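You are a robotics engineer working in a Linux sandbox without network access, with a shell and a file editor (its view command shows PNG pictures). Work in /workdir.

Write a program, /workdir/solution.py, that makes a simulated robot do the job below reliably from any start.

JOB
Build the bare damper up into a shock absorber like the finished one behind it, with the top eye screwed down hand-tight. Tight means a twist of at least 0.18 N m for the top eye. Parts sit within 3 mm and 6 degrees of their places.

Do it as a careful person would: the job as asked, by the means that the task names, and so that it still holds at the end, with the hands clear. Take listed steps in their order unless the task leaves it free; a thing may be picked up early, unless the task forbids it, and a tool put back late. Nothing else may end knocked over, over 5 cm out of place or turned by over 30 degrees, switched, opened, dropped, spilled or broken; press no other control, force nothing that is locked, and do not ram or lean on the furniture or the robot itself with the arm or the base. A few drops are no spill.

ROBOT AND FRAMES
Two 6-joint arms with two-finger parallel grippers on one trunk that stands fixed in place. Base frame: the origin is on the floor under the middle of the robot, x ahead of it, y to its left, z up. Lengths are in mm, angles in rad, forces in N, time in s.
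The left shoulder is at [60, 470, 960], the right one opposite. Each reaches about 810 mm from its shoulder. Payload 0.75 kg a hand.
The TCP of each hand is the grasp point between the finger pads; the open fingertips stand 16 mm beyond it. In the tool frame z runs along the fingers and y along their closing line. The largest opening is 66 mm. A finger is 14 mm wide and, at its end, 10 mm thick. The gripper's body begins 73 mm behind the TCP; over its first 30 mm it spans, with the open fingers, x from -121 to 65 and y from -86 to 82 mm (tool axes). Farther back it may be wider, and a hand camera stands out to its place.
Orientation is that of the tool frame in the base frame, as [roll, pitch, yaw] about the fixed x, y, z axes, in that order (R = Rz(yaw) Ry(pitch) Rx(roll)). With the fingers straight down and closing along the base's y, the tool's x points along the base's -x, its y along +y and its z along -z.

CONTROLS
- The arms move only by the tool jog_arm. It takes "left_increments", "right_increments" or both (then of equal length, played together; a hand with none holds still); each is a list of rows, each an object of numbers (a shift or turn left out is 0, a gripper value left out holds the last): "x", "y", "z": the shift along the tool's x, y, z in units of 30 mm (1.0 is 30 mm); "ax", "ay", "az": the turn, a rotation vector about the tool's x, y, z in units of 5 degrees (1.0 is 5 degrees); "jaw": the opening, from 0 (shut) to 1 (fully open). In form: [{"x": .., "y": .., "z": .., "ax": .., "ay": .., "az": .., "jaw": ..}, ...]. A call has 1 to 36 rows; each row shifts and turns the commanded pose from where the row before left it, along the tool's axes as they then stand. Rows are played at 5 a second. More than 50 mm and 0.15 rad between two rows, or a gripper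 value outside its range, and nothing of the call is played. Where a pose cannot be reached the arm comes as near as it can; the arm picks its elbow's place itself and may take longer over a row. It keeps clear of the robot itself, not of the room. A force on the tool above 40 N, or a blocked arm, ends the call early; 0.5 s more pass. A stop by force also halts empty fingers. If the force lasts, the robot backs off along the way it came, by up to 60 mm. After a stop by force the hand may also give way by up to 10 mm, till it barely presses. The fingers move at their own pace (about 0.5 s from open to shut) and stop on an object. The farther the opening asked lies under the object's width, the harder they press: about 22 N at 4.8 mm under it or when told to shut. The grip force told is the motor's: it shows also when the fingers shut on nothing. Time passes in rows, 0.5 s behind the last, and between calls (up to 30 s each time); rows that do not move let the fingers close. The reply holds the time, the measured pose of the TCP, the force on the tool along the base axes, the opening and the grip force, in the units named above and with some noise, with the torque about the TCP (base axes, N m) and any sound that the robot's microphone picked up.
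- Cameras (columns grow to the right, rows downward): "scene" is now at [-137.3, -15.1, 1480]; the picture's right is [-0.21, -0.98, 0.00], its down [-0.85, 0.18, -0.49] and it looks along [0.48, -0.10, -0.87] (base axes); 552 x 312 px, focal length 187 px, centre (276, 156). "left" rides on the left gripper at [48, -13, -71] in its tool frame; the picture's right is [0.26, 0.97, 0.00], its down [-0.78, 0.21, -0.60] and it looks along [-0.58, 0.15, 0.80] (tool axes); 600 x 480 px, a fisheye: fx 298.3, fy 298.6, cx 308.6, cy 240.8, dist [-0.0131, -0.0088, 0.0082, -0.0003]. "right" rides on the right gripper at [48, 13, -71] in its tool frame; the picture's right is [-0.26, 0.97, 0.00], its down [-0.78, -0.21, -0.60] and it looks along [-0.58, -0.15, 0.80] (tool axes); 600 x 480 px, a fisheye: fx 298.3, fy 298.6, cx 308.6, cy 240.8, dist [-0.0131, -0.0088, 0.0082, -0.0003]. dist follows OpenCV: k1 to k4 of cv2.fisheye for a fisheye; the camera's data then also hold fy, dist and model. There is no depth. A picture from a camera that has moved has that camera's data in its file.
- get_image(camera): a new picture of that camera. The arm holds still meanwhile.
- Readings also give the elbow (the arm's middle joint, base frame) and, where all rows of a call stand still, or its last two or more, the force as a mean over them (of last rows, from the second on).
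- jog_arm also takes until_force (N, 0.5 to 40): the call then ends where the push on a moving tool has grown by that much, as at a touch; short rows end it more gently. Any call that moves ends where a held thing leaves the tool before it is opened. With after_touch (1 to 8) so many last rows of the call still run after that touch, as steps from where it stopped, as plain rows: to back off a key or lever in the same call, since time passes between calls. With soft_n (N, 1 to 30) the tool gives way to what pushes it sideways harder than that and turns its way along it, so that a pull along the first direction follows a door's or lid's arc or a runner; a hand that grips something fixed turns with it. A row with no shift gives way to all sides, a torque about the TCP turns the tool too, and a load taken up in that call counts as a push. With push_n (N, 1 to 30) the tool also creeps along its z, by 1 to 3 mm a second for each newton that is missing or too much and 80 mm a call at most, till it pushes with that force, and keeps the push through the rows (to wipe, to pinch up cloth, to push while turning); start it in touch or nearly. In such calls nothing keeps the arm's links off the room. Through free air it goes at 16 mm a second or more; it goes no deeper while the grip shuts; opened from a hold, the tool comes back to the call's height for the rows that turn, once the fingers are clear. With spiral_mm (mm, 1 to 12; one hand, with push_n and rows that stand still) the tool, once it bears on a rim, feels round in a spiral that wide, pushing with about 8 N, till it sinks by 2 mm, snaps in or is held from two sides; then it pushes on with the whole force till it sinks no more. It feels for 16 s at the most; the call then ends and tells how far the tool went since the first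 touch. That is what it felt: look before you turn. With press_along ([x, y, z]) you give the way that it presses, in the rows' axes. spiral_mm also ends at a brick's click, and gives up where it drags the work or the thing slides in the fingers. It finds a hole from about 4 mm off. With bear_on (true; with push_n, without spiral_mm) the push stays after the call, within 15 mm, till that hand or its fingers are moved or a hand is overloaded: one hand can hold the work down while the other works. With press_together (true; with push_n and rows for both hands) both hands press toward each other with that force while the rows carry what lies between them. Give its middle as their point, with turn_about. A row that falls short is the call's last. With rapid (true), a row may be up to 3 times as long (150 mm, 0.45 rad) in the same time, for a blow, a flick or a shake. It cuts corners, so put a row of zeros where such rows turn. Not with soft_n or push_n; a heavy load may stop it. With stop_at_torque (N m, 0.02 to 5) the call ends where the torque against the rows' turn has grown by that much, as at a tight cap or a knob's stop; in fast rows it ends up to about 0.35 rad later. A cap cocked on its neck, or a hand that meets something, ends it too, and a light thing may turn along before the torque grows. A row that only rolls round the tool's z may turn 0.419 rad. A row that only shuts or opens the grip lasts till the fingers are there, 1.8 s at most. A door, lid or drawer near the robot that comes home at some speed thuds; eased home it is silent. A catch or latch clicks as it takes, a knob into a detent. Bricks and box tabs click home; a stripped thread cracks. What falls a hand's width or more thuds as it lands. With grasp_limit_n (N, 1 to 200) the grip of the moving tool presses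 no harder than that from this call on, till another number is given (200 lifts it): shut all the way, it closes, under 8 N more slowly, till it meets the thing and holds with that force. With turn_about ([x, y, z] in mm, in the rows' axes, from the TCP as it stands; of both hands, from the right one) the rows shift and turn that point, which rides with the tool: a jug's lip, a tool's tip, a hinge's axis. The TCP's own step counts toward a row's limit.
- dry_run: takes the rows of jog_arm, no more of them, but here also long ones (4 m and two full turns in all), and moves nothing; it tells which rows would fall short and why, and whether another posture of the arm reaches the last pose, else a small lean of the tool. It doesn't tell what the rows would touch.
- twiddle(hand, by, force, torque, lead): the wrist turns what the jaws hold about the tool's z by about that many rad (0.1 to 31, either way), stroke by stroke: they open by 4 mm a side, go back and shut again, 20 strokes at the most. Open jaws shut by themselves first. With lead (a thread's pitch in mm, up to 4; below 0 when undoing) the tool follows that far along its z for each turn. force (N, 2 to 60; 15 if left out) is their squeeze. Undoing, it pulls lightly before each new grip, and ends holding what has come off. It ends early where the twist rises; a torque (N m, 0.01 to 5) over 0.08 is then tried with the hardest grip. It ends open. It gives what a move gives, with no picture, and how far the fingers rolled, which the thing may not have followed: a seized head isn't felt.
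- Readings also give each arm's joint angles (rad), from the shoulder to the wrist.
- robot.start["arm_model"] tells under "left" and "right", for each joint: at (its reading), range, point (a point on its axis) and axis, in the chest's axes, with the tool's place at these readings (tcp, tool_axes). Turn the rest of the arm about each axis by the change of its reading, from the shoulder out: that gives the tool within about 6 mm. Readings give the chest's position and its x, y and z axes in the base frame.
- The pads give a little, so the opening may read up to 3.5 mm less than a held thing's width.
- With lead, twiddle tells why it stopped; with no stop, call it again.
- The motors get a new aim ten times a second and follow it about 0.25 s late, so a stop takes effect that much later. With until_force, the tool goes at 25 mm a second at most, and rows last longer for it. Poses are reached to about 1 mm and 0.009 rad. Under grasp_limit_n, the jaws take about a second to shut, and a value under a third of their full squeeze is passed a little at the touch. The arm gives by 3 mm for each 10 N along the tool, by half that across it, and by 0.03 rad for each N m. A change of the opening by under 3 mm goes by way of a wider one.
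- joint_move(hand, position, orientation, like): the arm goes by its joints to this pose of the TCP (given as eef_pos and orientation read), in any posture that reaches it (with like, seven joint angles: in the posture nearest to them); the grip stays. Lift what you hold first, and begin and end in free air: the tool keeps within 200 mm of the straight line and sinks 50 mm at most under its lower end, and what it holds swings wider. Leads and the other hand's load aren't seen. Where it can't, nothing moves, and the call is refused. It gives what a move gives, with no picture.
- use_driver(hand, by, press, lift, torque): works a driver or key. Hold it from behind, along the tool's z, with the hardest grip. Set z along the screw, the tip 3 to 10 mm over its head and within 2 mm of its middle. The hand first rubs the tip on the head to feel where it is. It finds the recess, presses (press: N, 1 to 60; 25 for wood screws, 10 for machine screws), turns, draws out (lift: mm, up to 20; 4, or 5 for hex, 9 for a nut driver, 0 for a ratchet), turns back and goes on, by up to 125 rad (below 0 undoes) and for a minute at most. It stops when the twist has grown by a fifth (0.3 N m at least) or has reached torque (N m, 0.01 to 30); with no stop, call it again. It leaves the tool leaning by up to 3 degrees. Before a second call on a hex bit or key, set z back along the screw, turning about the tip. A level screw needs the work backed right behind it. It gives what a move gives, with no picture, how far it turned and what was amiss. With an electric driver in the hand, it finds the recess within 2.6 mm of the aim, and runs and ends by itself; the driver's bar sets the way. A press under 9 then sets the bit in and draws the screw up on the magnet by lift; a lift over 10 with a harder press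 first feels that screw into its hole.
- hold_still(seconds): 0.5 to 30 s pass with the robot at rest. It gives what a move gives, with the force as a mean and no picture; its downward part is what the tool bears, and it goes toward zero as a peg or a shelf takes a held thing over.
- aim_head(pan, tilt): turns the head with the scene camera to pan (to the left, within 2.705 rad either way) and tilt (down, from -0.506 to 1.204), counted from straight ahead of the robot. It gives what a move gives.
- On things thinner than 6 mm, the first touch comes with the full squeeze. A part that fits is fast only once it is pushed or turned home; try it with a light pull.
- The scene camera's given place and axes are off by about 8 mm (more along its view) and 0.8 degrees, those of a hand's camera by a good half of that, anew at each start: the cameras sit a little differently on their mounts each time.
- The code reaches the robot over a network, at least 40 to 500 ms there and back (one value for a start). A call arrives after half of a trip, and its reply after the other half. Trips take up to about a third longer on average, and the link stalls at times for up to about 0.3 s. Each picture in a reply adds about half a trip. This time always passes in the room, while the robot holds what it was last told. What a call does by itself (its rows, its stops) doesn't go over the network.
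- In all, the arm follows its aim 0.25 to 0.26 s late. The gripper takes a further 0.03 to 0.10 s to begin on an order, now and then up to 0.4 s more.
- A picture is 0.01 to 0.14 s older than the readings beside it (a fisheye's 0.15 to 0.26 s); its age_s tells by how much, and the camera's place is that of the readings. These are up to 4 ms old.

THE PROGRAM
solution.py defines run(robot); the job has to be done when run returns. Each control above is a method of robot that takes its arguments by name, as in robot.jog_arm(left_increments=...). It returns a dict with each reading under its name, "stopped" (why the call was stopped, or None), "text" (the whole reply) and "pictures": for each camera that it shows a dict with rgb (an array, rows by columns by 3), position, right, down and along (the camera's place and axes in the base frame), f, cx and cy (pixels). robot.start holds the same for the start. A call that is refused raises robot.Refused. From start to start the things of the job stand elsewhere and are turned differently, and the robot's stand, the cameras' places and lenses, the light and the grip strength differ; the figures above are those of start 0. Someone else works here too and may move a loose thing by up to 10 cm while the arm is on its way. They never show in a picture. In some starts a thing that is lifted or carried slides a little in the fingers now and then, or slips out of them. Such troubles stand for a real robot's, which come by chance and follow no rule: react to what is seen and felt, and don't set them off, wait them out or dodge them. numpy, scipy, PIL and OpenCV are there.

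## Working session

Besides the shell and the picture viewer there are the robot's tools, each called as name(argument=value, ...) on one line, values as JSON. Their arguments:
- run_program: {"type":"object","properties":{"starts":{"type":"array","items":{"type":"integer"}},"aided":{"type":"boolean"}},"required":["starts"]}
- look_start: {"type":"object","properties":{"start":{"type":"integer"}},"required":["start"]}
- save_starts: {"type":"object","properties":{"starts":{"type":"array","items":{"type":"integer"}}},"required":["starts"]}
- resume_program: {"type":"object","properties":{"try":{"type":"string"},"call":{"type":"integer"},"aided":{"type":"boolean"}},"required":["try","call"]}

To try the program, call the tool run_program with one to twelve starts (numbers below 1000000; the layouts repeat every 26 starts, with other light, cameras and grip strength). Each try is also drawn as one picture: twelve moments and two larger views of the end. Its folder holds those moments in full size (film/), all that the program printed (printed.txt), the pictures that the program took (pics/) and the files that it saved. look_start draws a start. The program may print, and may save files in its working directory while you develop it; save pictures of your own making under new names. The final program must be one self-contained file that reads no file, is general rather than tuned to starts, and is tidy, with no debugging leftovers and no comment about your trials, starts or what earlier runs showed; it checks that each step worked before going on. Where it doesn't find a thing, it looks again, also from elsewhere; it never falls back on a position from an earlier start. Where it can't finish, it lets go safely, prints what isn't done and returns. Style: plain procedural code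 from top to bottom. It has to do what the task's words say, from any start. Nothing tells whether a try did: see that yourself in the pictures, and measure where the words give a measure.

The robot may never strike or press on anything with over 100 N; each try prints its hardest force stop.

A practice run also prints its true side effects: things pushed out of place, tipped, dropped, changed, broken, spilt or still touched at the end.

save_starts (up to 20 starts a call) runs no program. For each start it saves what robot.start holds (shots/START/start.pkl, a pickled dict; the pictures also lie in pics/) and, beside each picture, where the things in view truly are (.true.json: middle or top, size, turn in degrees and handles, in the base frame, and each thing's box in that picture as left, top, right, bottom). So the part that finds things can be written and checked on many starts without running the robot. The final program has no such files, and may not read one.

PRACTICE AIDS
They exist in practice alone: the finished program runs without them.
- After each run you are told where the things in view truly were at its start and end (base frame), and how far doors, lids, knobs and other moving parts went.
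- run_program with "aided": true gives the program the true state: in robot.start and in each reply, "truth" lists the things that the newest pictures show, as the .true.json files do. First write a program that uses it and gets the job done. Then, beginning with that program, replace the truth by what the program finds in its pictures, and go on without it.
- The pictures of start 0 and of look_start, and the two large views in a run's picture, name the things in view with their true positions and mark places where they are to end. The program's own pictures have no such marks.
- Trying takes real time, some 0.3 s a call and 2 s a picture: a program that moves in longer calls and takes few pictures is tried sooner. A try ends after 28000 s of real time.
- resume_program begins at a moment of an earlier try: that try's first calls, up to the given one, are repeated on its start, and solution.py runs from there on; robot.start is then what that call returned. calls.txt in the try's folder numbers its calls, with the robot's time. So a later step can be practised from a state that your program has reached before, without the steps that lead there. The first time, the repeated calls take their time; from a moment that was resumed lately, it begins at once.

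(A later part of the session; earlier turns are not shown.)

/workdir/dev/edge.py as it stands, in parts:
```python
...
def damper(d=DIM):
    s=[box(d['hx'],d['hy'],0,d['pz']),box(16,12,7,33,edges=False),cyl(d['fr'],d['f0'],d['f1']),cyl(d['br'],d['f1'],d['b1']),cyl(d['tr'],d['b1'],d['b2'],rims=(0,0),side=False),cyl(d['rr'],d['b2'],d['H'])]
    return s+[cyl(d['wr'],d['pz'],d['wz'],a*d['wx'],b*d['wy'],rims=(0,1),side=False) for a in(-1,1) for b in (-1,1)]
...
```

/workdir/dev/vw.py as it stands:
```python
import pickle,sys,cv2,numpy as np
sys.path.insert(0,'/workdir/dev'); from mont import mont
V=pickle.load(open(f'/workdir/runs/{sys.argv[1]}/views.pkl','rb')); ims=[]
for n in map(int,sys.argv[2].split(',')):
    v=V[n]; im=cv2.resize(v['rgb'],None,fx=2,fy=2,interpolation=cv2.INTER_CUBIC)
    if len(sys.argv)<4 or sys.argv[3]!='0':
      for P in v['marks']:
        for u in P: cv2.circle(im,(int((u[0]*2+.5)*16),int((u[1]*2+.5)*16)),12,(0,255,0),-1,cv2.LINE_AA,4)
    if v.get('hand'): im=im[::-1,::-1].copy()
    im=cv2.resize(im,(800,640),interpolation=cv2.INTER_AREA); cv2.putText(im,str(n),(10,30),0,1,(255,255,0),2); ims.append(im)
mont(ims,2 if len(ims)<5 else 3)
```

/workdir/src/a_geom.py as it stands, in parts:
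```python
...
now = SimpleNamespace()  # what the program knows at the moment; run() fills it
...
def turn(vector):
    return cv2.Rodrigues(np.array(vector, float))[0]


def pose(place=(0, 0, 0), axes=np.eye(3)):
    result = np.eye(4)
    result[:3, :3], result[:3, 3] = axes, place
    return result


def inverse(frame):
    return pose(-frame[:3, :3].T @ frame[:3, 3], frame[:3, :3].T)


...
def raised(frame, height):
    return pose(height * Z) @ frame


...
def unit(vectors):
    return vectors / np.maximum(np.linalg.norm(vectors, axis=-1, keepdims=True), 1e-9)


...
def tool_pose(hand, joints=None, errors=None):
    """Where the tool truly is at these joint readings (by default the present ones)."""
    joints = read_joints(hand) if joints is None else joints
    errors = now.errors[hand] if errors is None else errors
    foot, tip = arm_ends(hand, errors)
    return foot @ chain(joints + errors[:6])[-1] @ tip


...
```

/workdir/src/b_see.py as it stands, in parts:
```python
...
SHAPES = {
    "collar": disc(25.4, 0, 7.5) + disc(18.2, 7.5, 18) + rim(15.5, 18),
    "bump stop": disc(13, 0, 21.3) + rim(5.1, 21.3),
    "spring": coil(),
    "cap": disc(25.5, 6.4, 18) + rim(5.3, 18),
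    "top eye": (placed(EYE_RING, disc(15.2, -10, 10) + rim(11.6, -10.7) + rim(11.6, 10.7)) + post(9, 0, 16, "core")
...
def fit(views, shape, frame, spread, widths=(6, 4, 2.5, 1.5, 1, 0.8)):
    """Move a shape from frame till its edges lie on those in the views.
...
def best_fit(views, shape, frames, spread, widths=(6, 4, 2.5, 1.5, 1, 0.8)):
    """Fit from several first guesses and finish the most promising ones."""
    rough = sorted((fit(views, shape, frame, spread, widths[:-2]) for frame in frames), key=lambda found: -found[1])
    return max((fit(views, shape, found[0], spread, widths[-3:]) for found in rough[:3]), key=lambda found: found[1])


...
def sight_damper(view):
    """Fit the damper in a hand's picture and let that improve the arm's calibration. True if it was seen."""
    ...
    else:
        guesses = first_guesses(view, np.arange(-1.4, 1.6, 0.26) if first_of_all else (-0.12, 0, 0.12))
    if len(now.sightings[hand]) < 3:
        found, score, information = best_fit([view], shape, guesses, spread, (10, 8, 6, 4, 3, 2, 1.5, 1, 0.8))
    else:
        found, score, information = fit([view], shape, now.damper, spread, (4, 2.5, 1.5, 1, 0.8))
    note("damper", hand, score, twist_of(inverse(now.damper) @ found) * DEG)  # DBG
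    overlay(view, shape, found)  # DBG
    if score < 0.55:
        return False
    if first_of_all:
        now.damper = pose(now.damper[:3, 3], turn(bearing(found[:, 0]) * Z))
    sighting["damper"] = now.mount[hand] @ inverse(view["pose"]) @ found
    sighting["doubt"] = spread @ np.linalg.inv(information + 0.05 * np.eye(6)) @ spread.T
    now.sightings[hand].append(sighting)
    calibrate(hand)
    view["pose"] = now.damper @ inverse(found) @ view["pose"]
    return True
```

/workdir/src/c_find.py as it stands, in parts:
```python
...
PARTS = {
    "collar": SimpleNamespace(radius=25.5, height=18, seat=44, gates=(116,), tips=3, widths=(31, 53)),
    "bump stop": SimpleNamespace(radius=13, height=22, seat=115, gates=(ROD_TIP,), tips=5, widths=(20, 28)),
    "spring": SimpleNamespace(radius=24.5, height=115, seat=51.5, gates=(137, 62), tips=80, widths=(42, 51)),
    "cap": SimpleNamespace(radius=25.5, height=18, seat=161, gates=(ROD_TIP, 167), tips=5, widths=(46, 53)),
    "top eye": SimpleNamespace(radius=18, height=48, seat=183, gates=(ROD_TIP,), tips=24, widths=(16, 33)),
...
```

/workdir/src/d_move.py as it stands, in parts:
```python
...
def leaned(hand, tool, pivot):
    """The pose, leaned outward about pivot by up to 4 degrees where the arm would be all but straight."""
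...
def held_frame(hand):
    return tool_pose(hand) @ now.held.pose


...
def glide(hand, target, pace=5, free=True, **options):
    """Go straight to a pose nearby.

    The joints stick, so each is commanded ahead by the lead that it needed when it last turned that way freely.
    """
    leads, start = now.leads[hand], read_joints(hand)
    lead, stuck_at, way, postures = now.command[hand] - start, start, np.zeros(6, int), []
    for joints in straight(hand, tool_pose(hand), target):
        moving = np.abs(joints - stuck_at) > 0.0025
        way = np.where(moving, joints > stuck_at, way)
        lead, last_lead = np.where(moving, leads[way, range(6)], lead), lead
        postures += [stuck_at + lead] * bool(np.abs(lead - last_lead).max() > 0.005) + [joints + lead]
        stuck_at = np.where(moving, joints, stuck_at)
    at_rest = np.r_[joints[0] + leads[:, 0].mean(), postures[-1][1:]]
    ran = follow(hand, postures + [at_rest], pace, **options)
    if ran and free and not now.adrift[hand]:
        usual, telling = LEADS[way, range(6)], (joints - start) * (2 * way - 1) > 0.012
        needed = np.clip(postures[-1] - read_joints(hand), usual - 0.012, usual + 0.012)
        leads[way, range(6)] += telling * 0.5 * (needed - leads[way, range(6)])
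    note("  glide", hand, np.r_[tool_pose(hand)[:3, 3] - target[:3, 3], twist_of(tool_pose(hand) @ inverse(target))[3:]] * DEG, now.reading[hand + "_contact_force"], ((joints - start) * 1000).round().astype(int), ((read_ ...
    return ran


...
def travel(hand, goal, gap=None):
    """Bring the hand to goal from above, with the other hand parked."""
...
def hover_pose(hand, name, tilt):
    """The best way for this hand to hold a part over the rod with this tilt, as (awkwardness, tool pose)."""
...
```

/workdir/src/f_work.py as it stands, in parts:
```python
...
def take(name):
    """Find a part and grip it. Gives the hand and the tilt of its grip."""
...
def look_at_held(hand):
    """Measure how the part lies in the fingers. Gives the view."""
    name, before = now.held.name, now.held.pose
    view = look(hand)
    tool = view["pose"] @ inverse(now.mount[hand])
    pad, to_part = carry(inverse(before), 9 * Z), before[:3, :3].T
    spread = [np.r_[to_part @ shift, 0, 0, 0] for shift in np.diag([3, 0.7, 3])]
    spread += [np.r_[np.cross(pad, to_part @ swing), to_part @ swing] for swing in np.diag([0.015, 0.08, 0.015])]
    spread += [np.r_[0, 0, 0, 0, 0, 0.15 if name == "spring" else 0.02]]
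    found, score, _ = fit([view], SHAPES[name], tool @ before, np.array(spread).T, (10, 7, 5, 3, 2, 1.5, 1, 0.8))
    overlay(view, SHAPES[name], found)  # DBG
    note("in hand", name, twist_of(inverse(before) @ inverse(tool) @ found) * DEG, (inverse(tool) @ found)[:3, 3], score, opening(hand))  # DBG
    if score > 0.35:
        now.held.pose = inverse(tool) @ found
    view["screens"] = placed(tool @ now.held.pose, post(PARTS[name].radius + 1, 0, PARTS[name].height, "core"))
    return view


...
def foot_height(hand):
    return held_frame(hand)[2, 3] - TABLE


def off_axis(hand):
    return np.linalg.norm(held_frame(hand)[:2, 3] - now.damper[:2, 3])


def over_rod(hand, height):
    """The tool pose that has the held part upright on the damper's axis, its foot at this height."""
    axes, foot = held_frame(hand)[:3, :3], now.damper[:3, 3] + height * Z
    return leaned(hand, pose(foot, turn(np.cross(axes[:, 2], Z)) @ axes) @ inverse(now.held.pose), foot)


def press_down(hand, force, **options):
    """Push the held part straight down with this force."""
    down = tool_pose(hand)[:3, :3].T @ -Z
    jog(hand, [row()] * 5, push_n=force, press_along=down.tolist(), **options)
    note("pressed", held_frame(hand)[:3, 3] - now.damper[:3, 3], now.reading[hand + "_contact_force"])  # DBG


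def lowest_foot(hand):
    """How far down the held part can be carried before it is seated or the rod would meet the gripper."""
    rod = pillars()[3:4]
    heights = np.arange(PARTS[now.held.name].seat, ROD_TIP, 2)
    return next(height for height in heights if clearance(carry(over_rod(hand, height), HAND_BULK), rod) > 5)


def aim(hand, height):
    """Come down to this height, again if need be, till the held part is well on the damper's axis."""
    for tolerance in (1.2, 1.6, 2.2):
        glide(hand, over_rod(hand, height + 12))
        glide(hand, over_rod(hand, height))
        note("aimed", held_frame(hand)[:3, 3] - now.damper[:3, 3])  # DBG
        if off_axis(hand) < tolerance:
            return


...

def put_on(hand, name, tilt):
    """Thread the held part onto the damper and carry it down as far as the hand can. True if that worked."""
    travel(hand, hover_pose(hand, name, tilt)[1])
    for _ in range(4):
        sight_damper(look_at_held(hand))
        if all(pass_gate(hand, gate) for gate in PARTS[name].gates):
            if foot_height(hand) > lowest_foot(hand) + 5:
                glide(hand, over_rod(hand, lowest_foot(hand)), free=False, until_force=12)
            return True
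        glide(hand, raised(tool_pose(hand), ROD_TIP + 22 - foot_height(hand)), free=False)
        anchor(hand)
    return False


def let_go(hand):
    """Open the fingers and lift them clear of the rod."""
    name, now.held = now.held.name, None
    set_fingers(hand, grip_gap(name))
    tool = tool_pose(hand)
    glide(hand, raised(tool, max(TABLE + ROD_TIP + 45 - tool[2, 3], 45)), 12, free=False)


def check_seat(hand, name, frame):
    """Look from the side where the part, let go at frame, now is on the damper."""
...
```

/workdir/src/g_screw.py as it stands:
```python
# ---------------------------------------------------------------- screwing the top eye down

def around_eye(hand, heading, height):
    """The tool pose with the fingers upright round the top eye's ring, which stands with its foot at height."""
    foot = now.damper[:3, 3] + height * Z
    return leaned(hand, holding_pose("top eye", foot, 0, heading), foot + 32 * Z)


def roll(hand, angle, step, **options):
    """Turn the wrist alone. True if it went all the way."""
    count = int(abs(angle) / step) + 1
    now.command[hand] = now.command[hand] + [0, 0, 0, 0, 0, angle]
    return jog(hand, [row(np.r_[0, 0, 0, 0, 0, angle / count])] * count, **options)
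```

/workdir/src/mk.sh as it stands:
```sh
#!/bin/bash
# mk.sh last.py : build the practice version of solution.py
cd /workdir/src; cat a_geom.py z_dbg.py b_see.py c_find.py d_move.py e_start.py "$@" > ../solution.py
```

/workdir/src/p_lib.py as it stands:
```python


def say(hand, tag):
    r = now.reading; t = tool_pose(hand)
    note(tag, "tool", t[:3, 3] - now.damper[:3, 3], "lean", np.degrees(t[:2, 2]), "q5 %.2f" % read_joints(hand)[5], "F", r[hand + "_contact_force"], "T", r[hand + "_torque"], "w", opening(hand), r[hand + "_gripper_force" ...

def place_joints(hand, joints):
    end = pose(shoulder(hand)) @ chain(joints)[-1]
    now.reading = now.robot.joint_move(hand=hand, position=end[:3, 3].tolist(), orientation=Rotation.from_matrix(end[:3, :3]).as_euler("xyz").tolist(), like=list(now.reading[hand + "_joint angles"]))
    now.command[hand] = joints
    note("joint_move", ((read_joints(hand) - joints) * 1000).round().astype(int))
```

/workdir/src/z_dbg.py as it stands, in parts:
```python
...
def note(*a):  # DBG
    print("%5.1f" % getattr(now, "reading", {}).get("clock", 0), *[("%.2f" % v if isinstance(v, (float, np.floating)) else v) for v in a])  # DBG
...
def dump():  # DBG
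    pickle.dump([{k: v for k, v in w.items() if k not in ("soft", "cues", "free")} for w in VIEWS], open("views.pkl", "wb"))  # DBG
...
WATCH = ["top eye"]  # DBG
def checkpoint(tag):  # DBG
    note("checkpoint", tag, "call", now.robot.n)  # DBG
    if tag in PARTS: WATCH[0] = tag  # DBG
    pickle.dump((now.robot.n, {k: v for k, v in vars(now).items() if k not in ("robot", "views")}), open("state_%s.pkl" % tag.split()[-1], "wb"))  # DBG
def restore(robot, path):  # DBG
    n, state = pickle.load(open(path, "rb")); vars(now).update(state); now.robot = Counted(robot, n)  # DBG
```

```bash
cd /workdir; grep -v "picture\|route\|candidate" runs/017_start10/printed.txt | cut -c1-200 | head -150
```

```text
 17.1   truth [('eye', [332.0, -72.0, 754.0], -108.0, 0)]
 17.1 scene damper [372.  -3. 730.] 1.70
 24.2   truth [('eye', [332.0, -72.0, 754.0], -108.0, 0)]
 24.2 mount left 0.84 [ 49.57 -15.57 -72.12]
 24.2 damper left 0.71 [10.26 -9.87 -0.61 -1.21  1.02  4.03]
 31.5   truth [('eye', [332.0, -72.0, 754.0], -108.0, 0)]
 31.5 damper left 0.73 [-6.52 -3.23  5.08 -2.05 -0.1  -0.85]
 38.9   truth [('eye', [332.0, -72.0, 754.0], -108.0, 0)]
 38.9 damper left 0.73 [-0.41 -3.49 -0.2  -0.43 -0.56  0.34]
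 44.5   truth [('eye', [332.0, -72.0, 754.0], -108.0, 0)]
 44.5 damper left 0.73 [ 0.73 -2.07  0.76 -0.2   0.06 -0.18]
 55.2   truth [('eye', [332.0, -72.0, 754.0], -108.0, 0)]
 55.2 mount right 0.84 [ 48.76  11.77 -73.25]
 55.2 damper right 0.68 [-11.49  19.36   5.15   2.4    2.26  -2.71]
 62.8   truth [('eye', [332.0, -72.0, 754.0], -108.0, 0)]
 62.8 damper right 0.70 [ 7.05  0.98 -1.86  0.55 -1.48 -0.72]
 69.8   truth [('eye', [332.0, -72.0, 754.0], -108.0, 0)]
 69.8 damper right 0.72 [ 1.59  1.4   0.17 -0.03 -0.02 -0.13]
 75.4   truth [('eye', [332.0, -72.0, 754.0], -108.0, 0)]
 75.4 damper right 0.72 [ 0.64  0.36 -0.2   0.08  0.08  0.03]
 75.4 finished [ 600. -135.  730.] 1.51
 75.4 finished [ 229.86 -151.88    2.15   -0.18   -0.01    0.19] 0.59
 75.4 checkpoint collar call 23
 75.4 === plan collar 2.34 left 32.00 -48.00
 96.6   truth [('collar', [596.0, 116.0, 739.0], 11.0, 0)]
 96.6 close look collar [-4.24  0.99  1.96  0.01  0.11  0.96] 0.69
100.5   glide left [-2.92  0.38 -1.96  0.07  0.43 -0.34] [-1.4, 0.4, 3.2] [ -4  68  26 -37 -73  42] [ 0 -2  9 -8  2 11]
100.5   truth [('collar', [596.0, 116.0, 739.0], 11.0, 0)]
100.5 close look collar [-0.52 -0.45  0.85 -0.18  0.16  1.2 ] 0.61
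102.6   glide left [-0.34  2.59 -0.54  0.58 -0.04 -0.09] [-10.5, 5.8, 3.8] [ -1  34 -13  -7 -29   6] [ 1 -3  5 14  1 -5]
104.4   glide left [ 0.44  2.44 -1.92  0.51  0.04  0.19] [-10.3, 5.4, 4.4] [ -1  16  -9 -20  -9  12] [  1   2   0  16   0 -12]
105.7 gripped collar 50.10 20.40
113.3   truth [('collar', [384.0, -2.0, 952.0], 26.0, 1)]
113.3 in hand collar [ 0.26 -0.14 -0.68 -0.44  0.85 -0.01] [ 7.77  0.11 18.5 ] 0.62 50.10
113.3 damper left 0.66 [-1.48 -0.7  -2.6  -0.35 -0.1  -0.24]
119.2   glide left [-0.58  0.71 -1.38  0.24  0.   -0.12] [-0.4, 2.5, 2.3] [ -13   95  138  127 -210 -147] [-1  1  3  2  0  0]
120.9   glide left [ 0.5  -1.49  1.23 -0.11 -0.1   0.  ] [1.3, -0.9, 2.3] [  1  18   9  14 -29 -19] [-1  2 -7  0  3  0]
120.9 aimed [  0.53  -1.53 122.24]
123.5   glide left [-0.63  0.84 -1.58 -0.07  0.33  0.53] [0.5, 0.5, -5.8] [  1 -21  -5 -18  25  22] [  0   1   3  -1   1 -10]
126.1   glide left [ 1.   -1.29  1.44 -0.39 -0.05  0.11] [1.0, -1.1, 2.5] [ -2  20   6  26 -24 -27] [ 1  0 -4 -2 -2 -1]
126.1 aimed [  1.02  -1.42 122.45]
128.8   glide left [-0.65  1.26 -1.45 -0.02  0.17 -0.01] [-0.4, -0.8, -6.5] [ -1 -19  -8 -15  31  20] [ 1 -2  8 -2 -5  1]
131.4   glide left [ 1.14 -0.64  0.77 -0.42 -0.11  0.24] [1.2, -1.2, 2.9] [ -1  21   4  21 -23 -23] [ 1  0 -1  2 -5 -7]
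131.4 aimed [  1.18  -0.77 121.78]
134.0   glide left [ 1.25 -1.05  7.03 -0.29 -0.73 -0.05] [-2.1, 3.7, 10.7] [ -2  35  15  35 -37 -40] [ -2 -11  -2  12   4  -7]
134.0   truth [('collar', [382.0, -2.0, 844.0], 30.0, 19)]
134.0 in hand collar [-0.75  0.22 -4.64  1.95  0.88  0.07] [10.78 -0.43 22.08] 0.28 49.90
134.0 gate 116 [  1.5   -1.15 108.08] [-2.1, 3.7, 10.7]
137.4   glide left [ 7.97 -4.16 17.67 -1.49 -1.77 -0.03] [-0.8, 3.2, 12.7] [  2  69  17  49 -68 -64] [  5 -22 -12  22  -3  -9]
143.2   glide left [-1.61  0.44  0.79  0.08  0.17 -0.13] [-0.9, 0.0, -5.3] [   1 -214 -166 -215  346  267] [-1 -4  2 -4  4  4]
149.0   truth [('collar', [382.0, -2.0, 844.0], 31.0, 19)]
149.0 damper left 0.66 [-0.62  0.51  2.51  0.16  0.21 -0.19]
149.0 seat collar [-1.63 -2.9  26.24  0.12 -2.5  14.7 ] 0.40
149.0 checkpoint bump stop call 46
149.0 === plan bump stop 1.67 right 22.00 12.00
162.3   truth [('stop', [494.0, -172.0, 741.0], -109.0, 0)]
162.3 close look bump stop [-4.38 -0.17  1.2   0.08 -0.11 -1.75] 0.77
166.2   glide right [-0.88 -0.5   0.6   0.22  0.16  0.19] [1.4, 0.9, 2.7] [ 10  83  29 -63 -81  86] [ -2  -5   6  10  -4 -11]
166.2   truth [('stop', [494.0, -172.0, 741.0], -109.0, 0)]
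166.2 close look bump stop [-0.36 -1.26  0.72  0.04 -0.08 -0.38] 0.67
168.5   glide right [-0.77 -0.23 -2.14  0.07  0.16  0.08] [-0.8, -1.3, 2.3] [  1  43  -2 -36 -35  41] [-1  3  2  3 -5 -3]
170.1   glide right [ 0.26 -1.37  0.88 -0.35 -0.11  0.13] [-6.2, -5.2, 3.5] [  1  11  -4 -12  -6  13] [-1 -3  2 -7  4  1]
171.3 gripped bump stop 24.80 21.10
177.3   truth [('stop', [383.0, 0.0, 960.0], -65.0, 1)]
177.3 in hand bump stop [ 0.86  0.05 -0.42  0.36 -2.43  0.03] [ 7.25 -0.17 22.1 ] 0.61 24.80
177.3 damper right 0.48 [-1.34 -0.06  1.96  0.33 -0.11  0.07]
179.6   glide right [-0.43 -2.63 -2.57 -0.27  0.26 -0.45] [-5.7, -9.0, -1.0] [  4  49 -54  -2  67   3] [-1 -4 14 -1 -3  7]
181.4   glide right [ 0.62 -2.86 -3.04 -0.7   0.27 -0.28] [-3.5, -5.7, -0.2] [  3  11  14  -3 -32   4] [-3  3  3 -3  8  3]
181.4 aimed [  0.51  -3.14 193.96]
184.1   glide right [ 1.33 -1.75  0.29 -0.12  0.01 -0.28] [-1.3, -0.5, -5.3] [  3 -10 -31   1  28   2] [-3 -2  2 -1  2  2]
186.7   glide right [ 0.39 -1.29 -2.61 -0.18  0.22 -0.34] [-2.7, -3.8, 1.7] [  4  10  26  -1 -37   6] [-2  1  5  0 -2  4]
186.7 aimed [  0.3   -1.36 194.39]
189.4   glide right [ 1.93  2.67 11.48  1.14 -0.53 -0.32] [0.6, 2.0, 12.1] [  3  14  36  -4 -55   6] [ -1 -11 -15   0   5   5]
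189.4   truth [('stop', [382.0, 2.0, 928.0], -65.0, 15)]
189.4 in hand bump stop [-4.12 -1.02  1.45 -3.53 13.49 -0.03] [10.77 -0.14 19.32] 0.62 24.80
189.4 gate 192.00 [ -0.37  -0.33 189.86] [0.6, 2.0, 12.1]
207.6   jog right {'push_n': 6, 'press_along': [0.3534730743263132, -0.0018951369288930475, 0.9354427797478183], 'spiral_mm': 4} stopped in row 5 (right hand): it sank and bears again, or is held from
207.6 pressed [ -3.81  -4.75 130.57] [0.3, 0.2, 1.4]
207.6   truth [('stop', [380.0, 0.0, 869.0], -64.0, 1)]
207.6 in hand bump stop [ 2.59  0.54  1.12  2.57 -8.83  0.02] [ 7.95 -0.26 19.84] 0.53 24.70
207.6 gate 192.00 [ -2.07  -2.52 131.09] [0.3, 0.2, 1.4]
209.4   jog right {'until_force': 12} stopped in row 5 (right hand): the force on the tool changed by as much as was asked; the commanded pose now lies on the row's line, as far along as the tool got 
209.4   glide right [-1.4  -1.92 18.19 -1.29  1.26 -0.48] [-4.3, -7.4, -1.5] [   6    1   73  -35 -132   30] [ -1 -19 -41  14  91  -5]
214.3   glide right [ 1.39  2.09 13.59  1.32 -0.43 -0.25] [-0.5, 0.2, -4.9] [   0  -81 -145   10  225  -16] [ -2 -13 -17   4   7   2]
218.6   truth [('stop', [380.0, 0.0, 869.0], -64.0, 3)]
218.6 damper right 0.57 [-1.39 -1.73 -0.58 -0.09  0.07  0.05]
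218.6 seat bump stop [ -0.71  -0.41 107.85  -0.17   0.66  35.69] 0.43
218.6 checkpoint spring call 70
218.6 === plan spring 1.15 left 22.00 -36.00
230.3   truth [('spring', [472.0, 72.0, 787.0], -57.0, 0)]
230.3 close look spring [ -1.59  -1.45  -1.19   0.1    0.01 -36.35] 0.63
234.0   glide left [ 1.45  0.18 -0.28  0.09 -0.26 -0.34] [1.1, -0.7, 3.4] [  -5   54   63    9 -102  -14] [ 2  2 -2  2 -3  7]
234.0   truth [('spring', [472.0, 72.0, 787.0], -57.0, 0)]
234.0 close look spring [-0.24  1.89  1.19  0.15 -0.06 31.46] 0.61
237.2   glide left [-1.06 -0.55 -0.32  0.31 -0.02 -0.19] [2.0, -1.8, 2.2] [  1  55  29   1 -82  -9] [-3  1 -1  6  4 -3]
239.1   glide left [-0.11 -1.04  0.24 -0.16  0.01  0.14] [2.5, 0.0, 2.2] [  3   9   5  -5 -18   2] [-1  1 -2 -1  0 -4]
240.3 gripped spring 48.70 20.80
245.5   truth [('spring', [382.0, -1.0, 985.0], -77.0, 1)]
245.5 in hand spring [ 2.3   0.9   1.05  0.39 -1.44 -1.51] [33.84  0.33 90.16] 0.42 48.70
245.5 damper left 0.55 [-0.61  0.21 -2.68 -0.27  0.05  0.15]
250.8   glide left [-1.64  0.4  -3.7   0.57  0.2  -0.49] [0.9, -1.1, 1.0] [   2    3  190  -11 -195   11] [-2  4  4  1  3  6]
253.6   glide left [ 0.65 -0.77  1.82 -0.34 -0.26 -0.27] [2.8, -3.9, 6.7] [  3   8  44  -7 -62   7] [ 1 -2 -1 -2 -4  7]
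253.6   truth [('spring', [381.0, -1.0, 908.0], -78.0, 1)]
253.6 in hand spring [-1.44 -0.41  0.17 -0.21  0.66 -0.27] [35.18  0.3  89.47] 0.38 48.70
253.6 gate 137 [  0.25  -0.09 123.98] [2.8, -3.9, 6.7]
257.5   glide left [-0.82  0.58 -3.24  0.35  0.18 -0.65] [1.1, -2.0, 0.3] [  -1   49  113   -7 -167   11] [ 1  5  2 -4  1 14]
260.2   glide left [-0.02 -1.49  6.3  -0.26 -0.21 -0.37] [-1.6, 1.9, 8.3] [  1  19  22  -5 -48   6] [-1 -7 -8 -2 10  6]
260.2   truth [('spring', [380.0, -2.0, 840.0], -79.0, 1)]
260.2 in hand spring [-0.8  -0.09 -0.73 -0.29  0.79 -0.18] [36.2   0.43 89.86] 0.29 48.70
260.2 gate 62 [ 0.33 -1.92 54.8 ] [-1.6, 1.9, 8.3]
265.1   glide left [-0.56  2.   -2.22  0.78  0.18  0.1 ] [2.1, -0.6, -4.4] [   1  -89 -166   11  255  -18] [-1  2  0  8 10 -5]
269.4   truth [('spring', [380.0, -1.0, 839.0], -79.0, 0)]
269.4 damper left 0.60 [-0.35 -1.    0.36 -0.21 -0.12 -0.22]
269.4 seat spring [ -0.23  -1.51  52.85  -0.06   0.07 -78.44] 0.53
269.4 checkpoint cap call 90
269.4 === plan cap 2.36 left 32.00 -12.00
278.1   truth [('cap', [316.0, 64.0, 739.0], -138.0, 0)]
278.1 close look cap [ 1.74 -0.14  1.99 -0.08  0.11  0.24] 0.69
278.1 close look top eye [-0.39 -2.73  2.5  -0.06  0.02 -0.79] 0.64
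281.6   glide left [ 0.06 -1.01  1.57 -0.47 -0.   -0.1 ] [-2.9, 6.4, 3.2] [  -1  105   -7   98  -44 -118] [ 1 -4  2  3 -7 -4]
281.6   truth [('cap', [316.0, 64.0, 739.0], -138.0, 0)]
281.6 close look cap [ 0.4   0.68  0.14 -0.14  0.04 -1.23] 0.68
283.7   glide left [ 0.26 -1.42  0.59 -0.23 -0.11 -0.14] [-1.9, 5.2, 4.6] [  1  42  -4  49 -14 -55] [-1  0 -2  4 -2 -3]
285.4   glide left [ 0.15 -2.15  0.61 -0.55 -0.22 -0.07] [-0.6, 3.0, 4.6] [  0  16   0  16  -5 -21] [ -1   0  -1  15  -5 -17]
286.6 gripped cap 50.30 20.60
297.8   truth [('cap', [377.0, 0.0, 955.0], 177.0, 1)]
297.8 in hand cap [ 0.03  0.24 -0.2   0.05  0.19 -0.02] [10.63  0.24 20.28] 0.79 50.30
297.8 damper left 0.42 [-0.74  0.12 -0.29 -0.04  0.06 -0.  ]
299.9   glide left [-2.92  0.89 -1.76  0.41  0.07 -0.67] [0.4, -1.2, 2.9] [  9  17   7 -18 -22  19] [-2 -3  9 -3  1 12]
301.8   glide left [-2.28  0.9  -2.2   0.67  0.32 -0.2 ] [-1.5, -1.4, 3.5] [  5  16  13 -13 -34  14] [-3  1  1  5 10 -2]
301.8 aimed [ -2.41   1.17 194.78]
304.2   glide left [-2.85  0.48 -3.74  0.67  0.6  -0.48] [1.6, -2.7, -5.1] [  4 -13 -24  -4  25   3] [-2  4  1 -5 11  8]
306.6   glide left [-1.1  -0.35 -2.33  0.15  0.07 -0.21] [-1.0, 0.9, 2.0] [  4   8  21  -8 -44  13] [-2  3  3 -1 -3  3]
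306.6 aimed [ -1.13  -0.3  194.66]
309.0   glide left [ 0.53 -0.3   2.14 -0.11 -0.05  0.02] [1.6, -1.0, 5.0] [  2  21  30 -12 -53  15] [ 1 -2 -4  0  4  0]
309.0   truth [('cap', [380.0, 0.0, 916.0], 174.0, 6)]
309.0 in hand cap [-1.47  0.45  0.31  1.76  6.26 -0.03] [11.75  0.38 19.19] 0.76 50.20
309.0 gate 192.00 [ -0.13   1.03 179.45] [1.6, -1.0, 5.0]
312.1   glide left [-0.69  0.25 -0.41  0.07  0.2  -0.29] [6.2, -9.1, -2.8] [   8  -31  126 -107 -197  103] [  1   0   0 -10   4  13]
315.4   glide left [ 0.96 -0.24  5.55 -0.24 -0.21 -0.12] [-1.7, 2.9, 10.1] [  0  22  17 -20 -41  24] [ 2 -8 -6 -1  9  3]
315.4   truth [('cap', [380.0, 0.0, 900.0], 174.0, 0)]
315.4 in hand cap [-0.69 -0.01  0.22 -0.01  0.52 -0.  ] [12.14  0.22 18.6 ] 0.67 50.20
315.4 gate 167 [  0.56   0.16 163.79] [-1.7, 2.9, 10.1]
319.5   glide left [-1.08  0.18  1.34  0.06 -0.24 -0.45] [0.1, 0.6, -5.0] [  1 -76 -82  70 154 -79] [-1 -4  2 -2  1 10]
322.0   truth [('cap', [380.0, 0.0, 900.0], 174.0, 0)]
322.0 damper left 0.52 [ 0.89 -0.71  1.53 -0.44 -0.25  0.11]
322.0 seat cap [  0.64  -1.06 162.88  -0.15  -0.05 -52.36] 0.75
322.0 checkpoint top eye call 113
322.0 === plan top eye 3.97 left 32.00 -12.55
332.2   truth [('eye', [332.0, -72.0, 754.0], -108.0, 0)]
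```

```bash
cd /workdir; grep -n "picture" runs/017_start10/printed.txt | awk '{print $2,$4,$5}' | tr '\n' ';'; python3 dev/vw.py 017_start10 11,12,13,17,19,33; tail -4 runs/017_start10/calls.txt
```

```text
17.1 0 None;24.2 1 left;31.5 2 left;38.9 3 left;44.5 4 left;55.2 5 right;62.8 6 right;69.8 7 right;75.4 8 right;96.6 9 left;picture left ;picture left ;picture left ;picture left ;picture right ;picture right ;picture right ;picture right ;picture right ;picture right ;picture left ;picture left ;picture left ;picture left ;picture left ;picture left ;picture left ;picture left ;picture left ;picture left ;picture left ;picture left ;picture left ;picture left ;119 338.4 s jog_arm
120 340.0 s jog_arm
121 341.8 s jog_arm
122 344.2 s jog_arm
```

View /tmp/m.png

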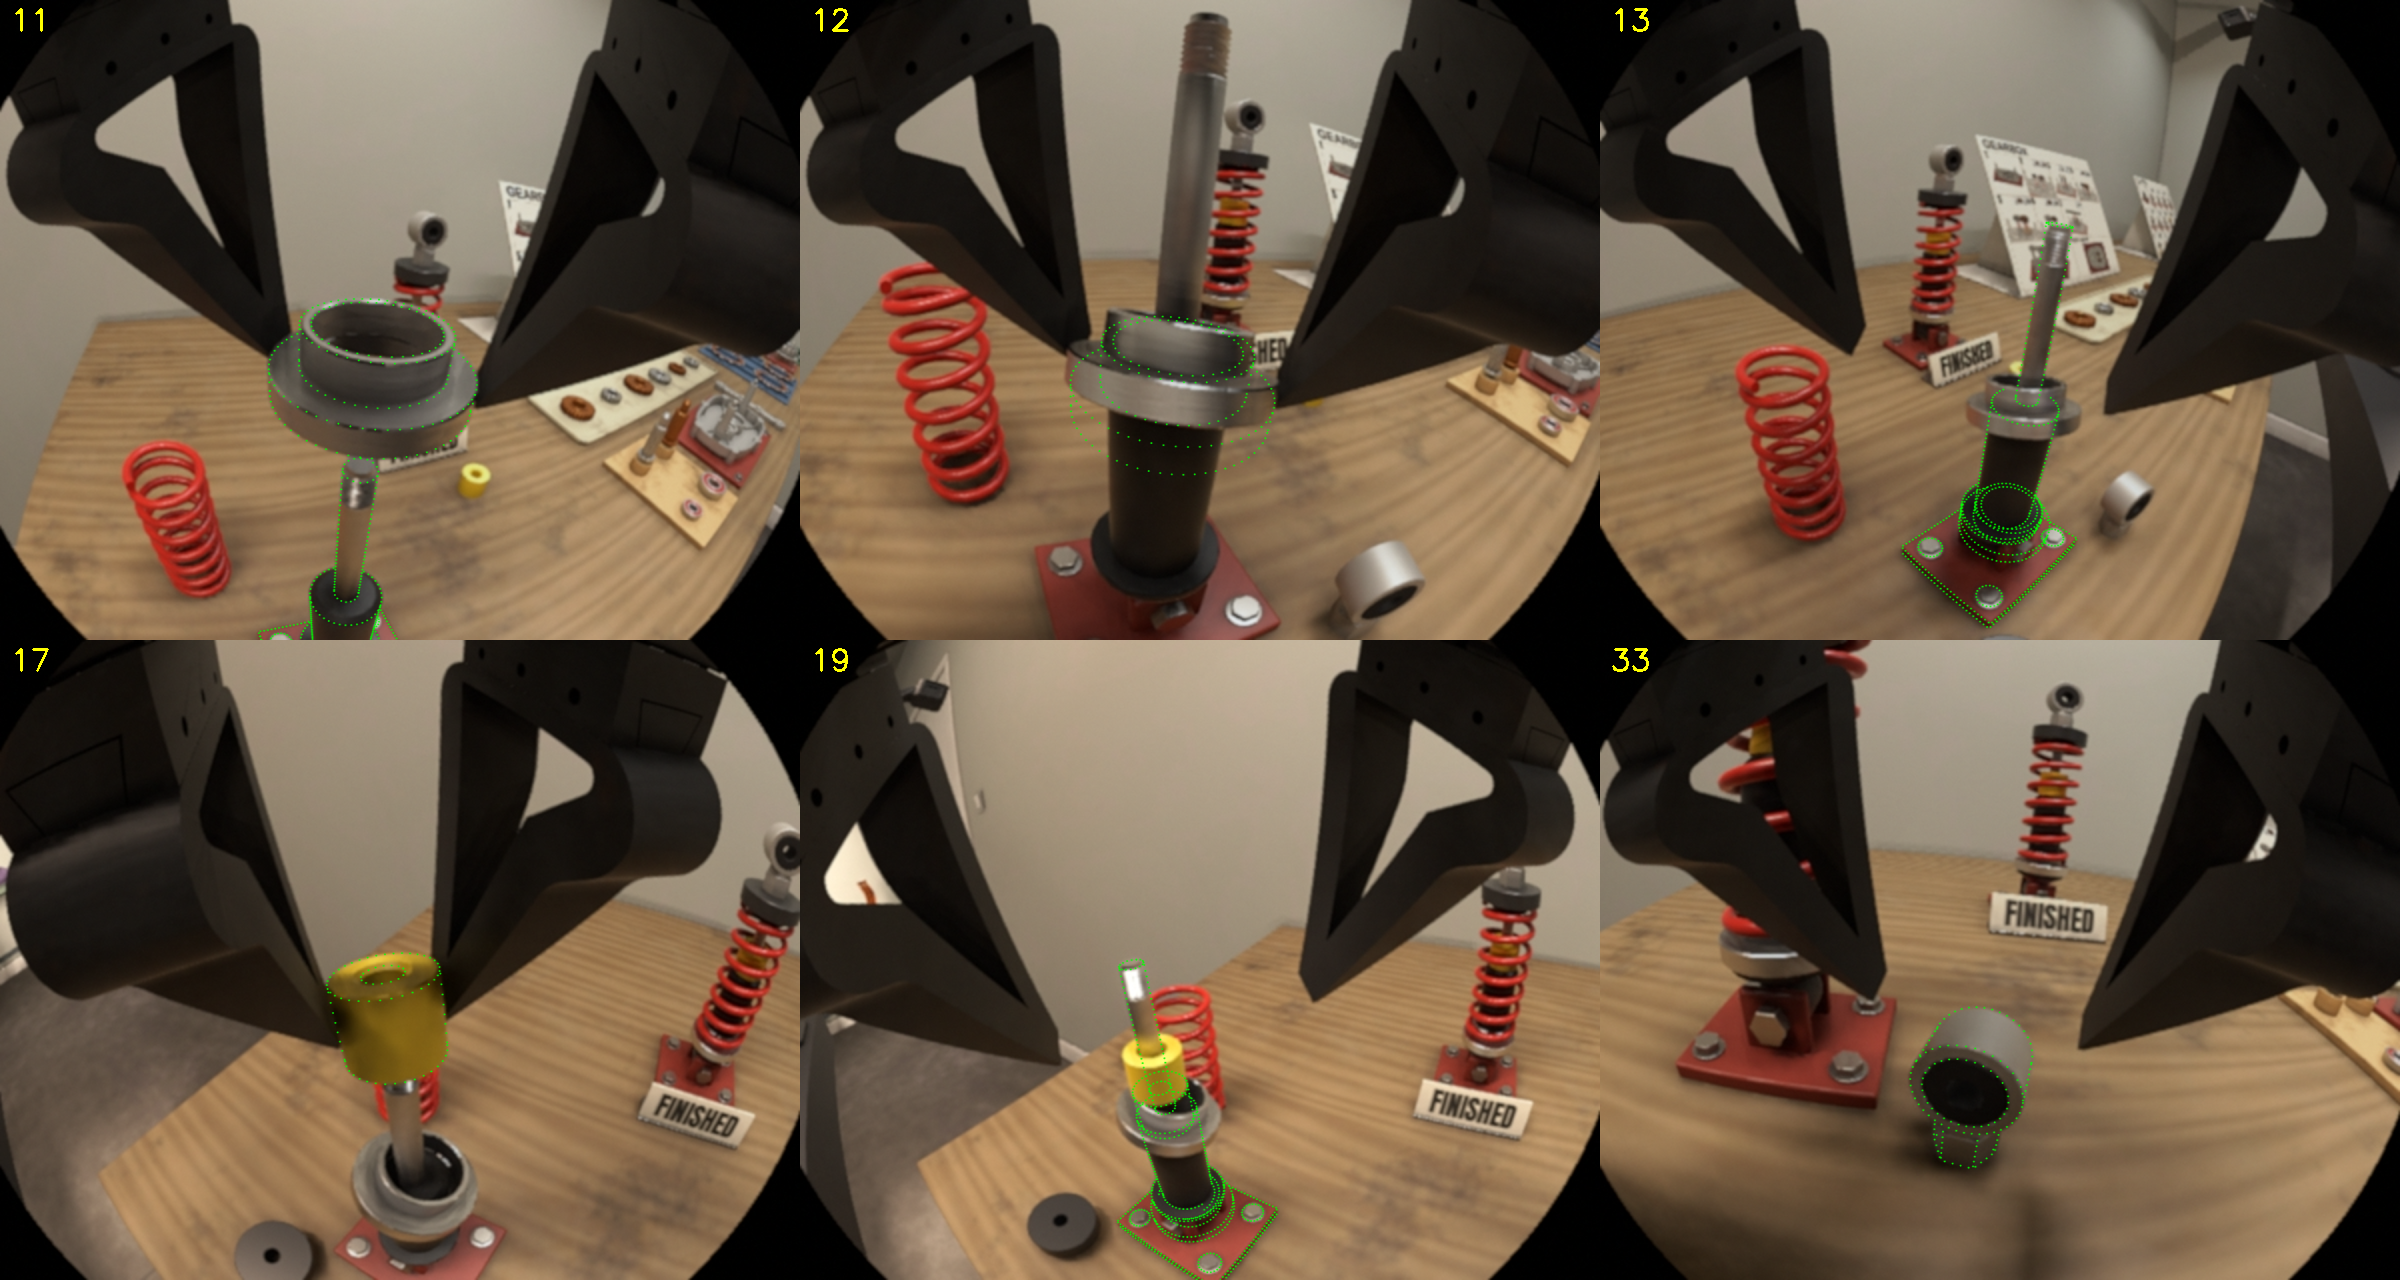

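```bash
cd /workdir/src
python3 - <<'E'
s=open('f_work.py').read()
def rep(a,b):
    global s
    assert s.count(a)>=1,a
    s=s.replace(a,b)
rep('''    found, score, _ = fit([view], SHAPES[name], tool @ before, np.array(spread).T, (10, 7, 5, 3, 2, 1.5, 1, 0.8))
''','''    guesses = [tool @ pose(9 * Z, turn(swing * Y)) @ pose(-9 * Z) @ before for swing in (0, 0.2, -0.2)]
    found, score, _ = best_fit([view], SHAPES[name], guesses, np.array(spread).T, (10, 7, 5, 3, 2, 1.5, 1, 0.8))
''')
a=s.index('def over_rod('); b=s.index('def press_down(')
s=s[:a]+'''def over_rod(hand, height, ahead=0.0, tip=0.0):
    """The tool pose that has the held part upright on the damper's axis, its foot at this height.

    ahead shifts the part away from the wrist, and tip lifts its far side.
    """
    axes, across = held_frame(hand)[:3, :3], tool_pose(hand)[:3, 1]
    away = unit(np.cross(across, Z))
    foot = now.damper[:3, 3] + height * Z + ahead * away + now.inject
    tipped = turn(tip * np.cross(away, Z)) @ turn(np.cross(axes[:, 2], Z)) @ axes
    return leaned(hand, pose(foot, tipped) @ inverse(now.held.pose), foot)


'''+s[b:]
a=s.index('def aim('); b=s.index('def put_on(')
s=s[:a]+'''def aim(hand, height, ahead, tip):
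    """Come down to this pose of the held part, again if need be, till it is well met sideways."""
    for tolerance in (1.3, 1.8, 2.5):
        glide(hand, over_rod(hand, height + 10, ahead, tip))
        target = over_rod(hand, height, ahead, tip)
        glide(hand, target)
        miss = (held_frame(hand) - target @ now.held.pose)[:3, 3]
        note("aimed", miss)  # DBG
        if np.linalg.norm(miss[:2]) < tolerance:
            return


def where(hand, tag):  # DBG
    f = held_frame(hand); away = unit(np.cross(tool_pose(hand)[:3, 1], Z)); R = np.array([away, np.cross(Z, away), Z])  # DBG
    note("   ", tag, "foot", R @ (f[:3, 3] - now.damper[:3, 3]), "tip", np.degrees(-R @ f[:3, 2])[:2], "F", R @ now.reading[hand + "_contact_force"])  # DBG


def pass_gate(hand, gate):
    """Work the held part into the narrow fit at this height. True if it went in.

    It lands tipped and a little short, slides across till its low side hooks on, and straightens as it sinks.
    """
    tip = 0.12 if now.held.name == "collar" else 0.17
    aim(hand, gate + 6, -2, tip)
    where(hand, "aim")  # DBG
    glide(hand, over_rod(hand, gate - 3, -2, tip), 2, free=False)
    where(hand, "land")  # DBG
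    glide(hand, over_rod(hand, gate - 5, 2.5, tip), 0.7, free=False)
    where(hand, "slide")  # DBG
    glide(hand, over_rod(hand, gate - 10, 0.5), 1, free=False)
    where(hand, "straight")  # DBG
    look_at_held(hand)
    where(hand, "seen")  # DBG
    return foot_height(hand) < gate - 5 and off_axis(hand) < 4


'''+s[b:]
open('f_work.py','w').write(s)
s=open('b_see.py').read()
rep("    if score < 0.55:\n","    if score < (0.55 if len(now.sightings[hand]) < 3 else 0.4):\n")
open('b_see.py','w').write(s)
s=open('d_move.py').read()
rep('''    note("  glide"''','''    if VERBOSE: note("  glide"''')
open('d_move.py','w').write(s)
open('z_dbg.py','a').write("VERBOSE = False  # DBG\nnow.inject = np.zeros(3)  # DBG\n")
E
cat > p_ins.py <<'E'
def run(robot):
    restore(robot, "/workdir/runs/017_start10/state_collar.pkl"); WATCH[0] = "collar"
    rng = np.random.default_rng(1)
    try:
        for name in ("collar", "bump stop"):
            checkpoint(name)
            hand, tilt = take(name)
            travel(hand, hover_pose(hand, name, tilt)[1])
            sight_damper(look_at_held(hand))
            gate = PARTS[name].gates[0]
            for k in range(14):
                a = k * 2.4; now.inject = 1.3 * np.array([np.cos(a), np.sin(a), 0]) * (k < 7)
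                ok = pass_gate(hand, gate)
                note("TRIAL", name, k, ok)
                if ok and k >= 7: break
                glide(hand, raised(tool_pose(hand), gate + 16 - foot_height(hand)), free=False)
                look_at_held(hand)
            glide(hand, over_rod(hand, lowest_foot(hand)), free=False); where(hand, "down")
            frame = held_frame(hand); let_go(hand); check_seat(hand, name, frame)
    finally:
        dump()
E
./mk.sh f_work.py g_screw.py p_lib.py p_ins.py
```

```text
(no output)
```

resume_program(try="017_start10", call=23, aided=true)

```text
start 10: the program ran to its end; ended at 526 s after 171 calls; force stops 0; side effects: none; picture: runs/018_start10/film.png
truly, at the start (base frame, mm): spring collar middle [596.0, 116.0, 739.0], turned 11.0 degrees; yellow bump stop middle [494.0, -172.0, 741.0], turned -109.0 degrees; red shock spring middle [472.0, 72.0, 787.0], turned -57.0 degrees; black spring cap middle [316.0, 64.0, 739.0], turned -138.0 degrees; top eye middle [332.0, -72.0, 754.0], turned -108.0 degrees; silver gear shaft middle [420.0, -365.0, 777.0], turned 90.0 degrees; small red-sealed bearing middle [335.0, -365.0, 742.0], turned 90.0 degrees; brown gear shaft middle [420.0, -429.0, 777.0], turned 90.0 degrees; shaft block middle [375.0, -397.0, 742.0], turned -90.0 degrees; large red-sealed bearing middle [335.0, -429.0, 744.0], turned 90.0 degrees
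truly, at the end (base frame, mm): spring collar middle [380.0, -1.0, 783.0], turned 41.0 degrees; yellow bump stop middle [380.0, 0.0, 856.0], turned -63.0 degrees; red shock spring middle [472.0, 72.0, 787.0], turned -57.0 degrees; black spring cap middle [316.0, 64.0, 739.0], turned -138.0 degrees; top eye middle [332.0, -72.0, 754.0], turned -108.0 degrees; silver gear shaft middle [420.0, -365.0, 777.0], turned 90.0 degrees; small red-sealed bearing middle [335.0, -365.0, 742.0], turned 90.0 degrees; shaft block middle [375.0, -397.0, 742.0], turned -90.0 degrees; brown gear shaft middle [420.0, -429.0, 777.0], turned 90.0 degrees; large red-sealed bearing middle [335.0, -429.0, 744.0], turned 90.0 degrees; medium brown gear middle [545.0, -385.0, 740.0], turned -120.0 degrees
 [ -0.7   -0.51 189.19] tip [10.13  0.19] F [ 2.86 -0.5   3.8 ]
469.6     slide foot [  0.28  -0.49 184.23] tip [9.57 0.15] F [-16.42   0.81  -0.5 ]
473.3     straight foot [ -0.07  -0.28 179.84] tip [0.13 0.01] F [-5.22  0.23 -0.8 ]
473.3   truth [('stop', [380.0, 0.0, 918.0], -63.0, 1)]
473.3 picture 32 right
473.3 in hand bump stop [ 0.19  0.01 -0.3  -0.    0.    0.02] [ 8.2  -0.21 24.33] 0.63 25.00
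473.3     seen foot [  0.12  -0.3  179.54] tip [0.13 0.01] F [-5.22  0.23 -0.8 ]
473.3 TRIAL bump stop 5 True
476.4   truth [('stop', [380.0, -1.0, 946.0], -63.0, 0)]
476.4 picture 33 right
476.4 in hand bump stop [-0.11 -0.    0.13  0.18 -0.02  0.04] [ 8.26 -0.19 24.18] 0.66 25.00
481.4 aimed [-1.27 -0.   -1.66]
481.4     aim foot [ -1.85   2.04 196.34] tip [9.59 0.11] F [ 1.58 -0.03  2.4 ]
483.4     land foot [ -0.76  -0.38 189.63] tip [ 9.91 -0.12] F [ 2.81 -0.76  4.9 ]
488.3     slide foot [  0.65   0.52 184.32] tip [ 9.36 -0.17] F [-16.36  -1.18   0.6 ]
492.1     straight foot [ -0.03  -0.26 179.69] tip [ 0.05 -0.08] F [-14.02   1.19  -2.  ]
492.1   truth [('stop', [380.0, 1.0, 918.0], -63.0, 1)]
492.1 picture 34 right
492.1 in hand bump stop [-0.09 -0.02  0.04  0.28  0.11  0.01] [ 8.34 -0.19 24.11] 0.61 25.00
492.1     seen foot [ -0.12  -0.26 179.73] tip [-0.    0.21] F [-14.02   1.19  -2.  ]
492.1 TRIAL bump stop 6 True
495.4   truth [('stop', [379.0, 0.0, 946.0], -63.0, 1)]
495.4 picture 35 right
495.4 in hand bump stop [ 0.07  0.05 -0.1   0.12 -0.16  0.03] [ 8.3  -0.15 24.23] 0.63 25.00
500.6 aimed [-1.27 -0.03 -0.88]
500.6     aim foot [ -2.74   1.04 197.12] tip [ 9.72 -0.05] F [1.51 0.8  3.3 ]
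502.8     land foot [ -0.8   -0.2  190.73] tip [10.16  0.03] F [-0.12 -1.06  3.3 ]
508.1     slide foot [ -0.08   1.01 184.72] tip [9.65 0.03] F [-14.43  -1.43  -0.6 ]
511.9     straight foot [  0.04   0.17 178.86] tip [-0.03  0.19] F [-14.43   0.13  -1.7 ]
511.9   truth [('stop', [380.0, 1.0, 918.0], -63.0, 1)]
511.9 picture 36 right
511.9 in hand bump stop [ 0.25  0.03 -0.28 -0.1   0.3   0.05] [ 8.15 -0.16 24.57] 0.64 25.00
511.9     seen foot [  0.28   0.15 178.57] tip [-0.35  0.15] F [-14.43   0.13  -1.7 ]
511.9 TRIAL bump stop 7 True
516.9     down foot [ -0.38   0.64 117.34] tip [-0.22  0.05] F [ 3.03 -0.35  9.  ]
521.5   route right 975 34.45
525.6   truth [('stop', [380.0, 0.0, 856.0], -63.0, 0)]
525.6 picture 37 right
525.6 damper right 0.65 [-1.03 -1.09  0.01 -0.06  0.03  0.17]
525.6 seat bump stop [ -0.43  -0.71 116.98   0.15  -0.81  40.3 ] 0.80
```

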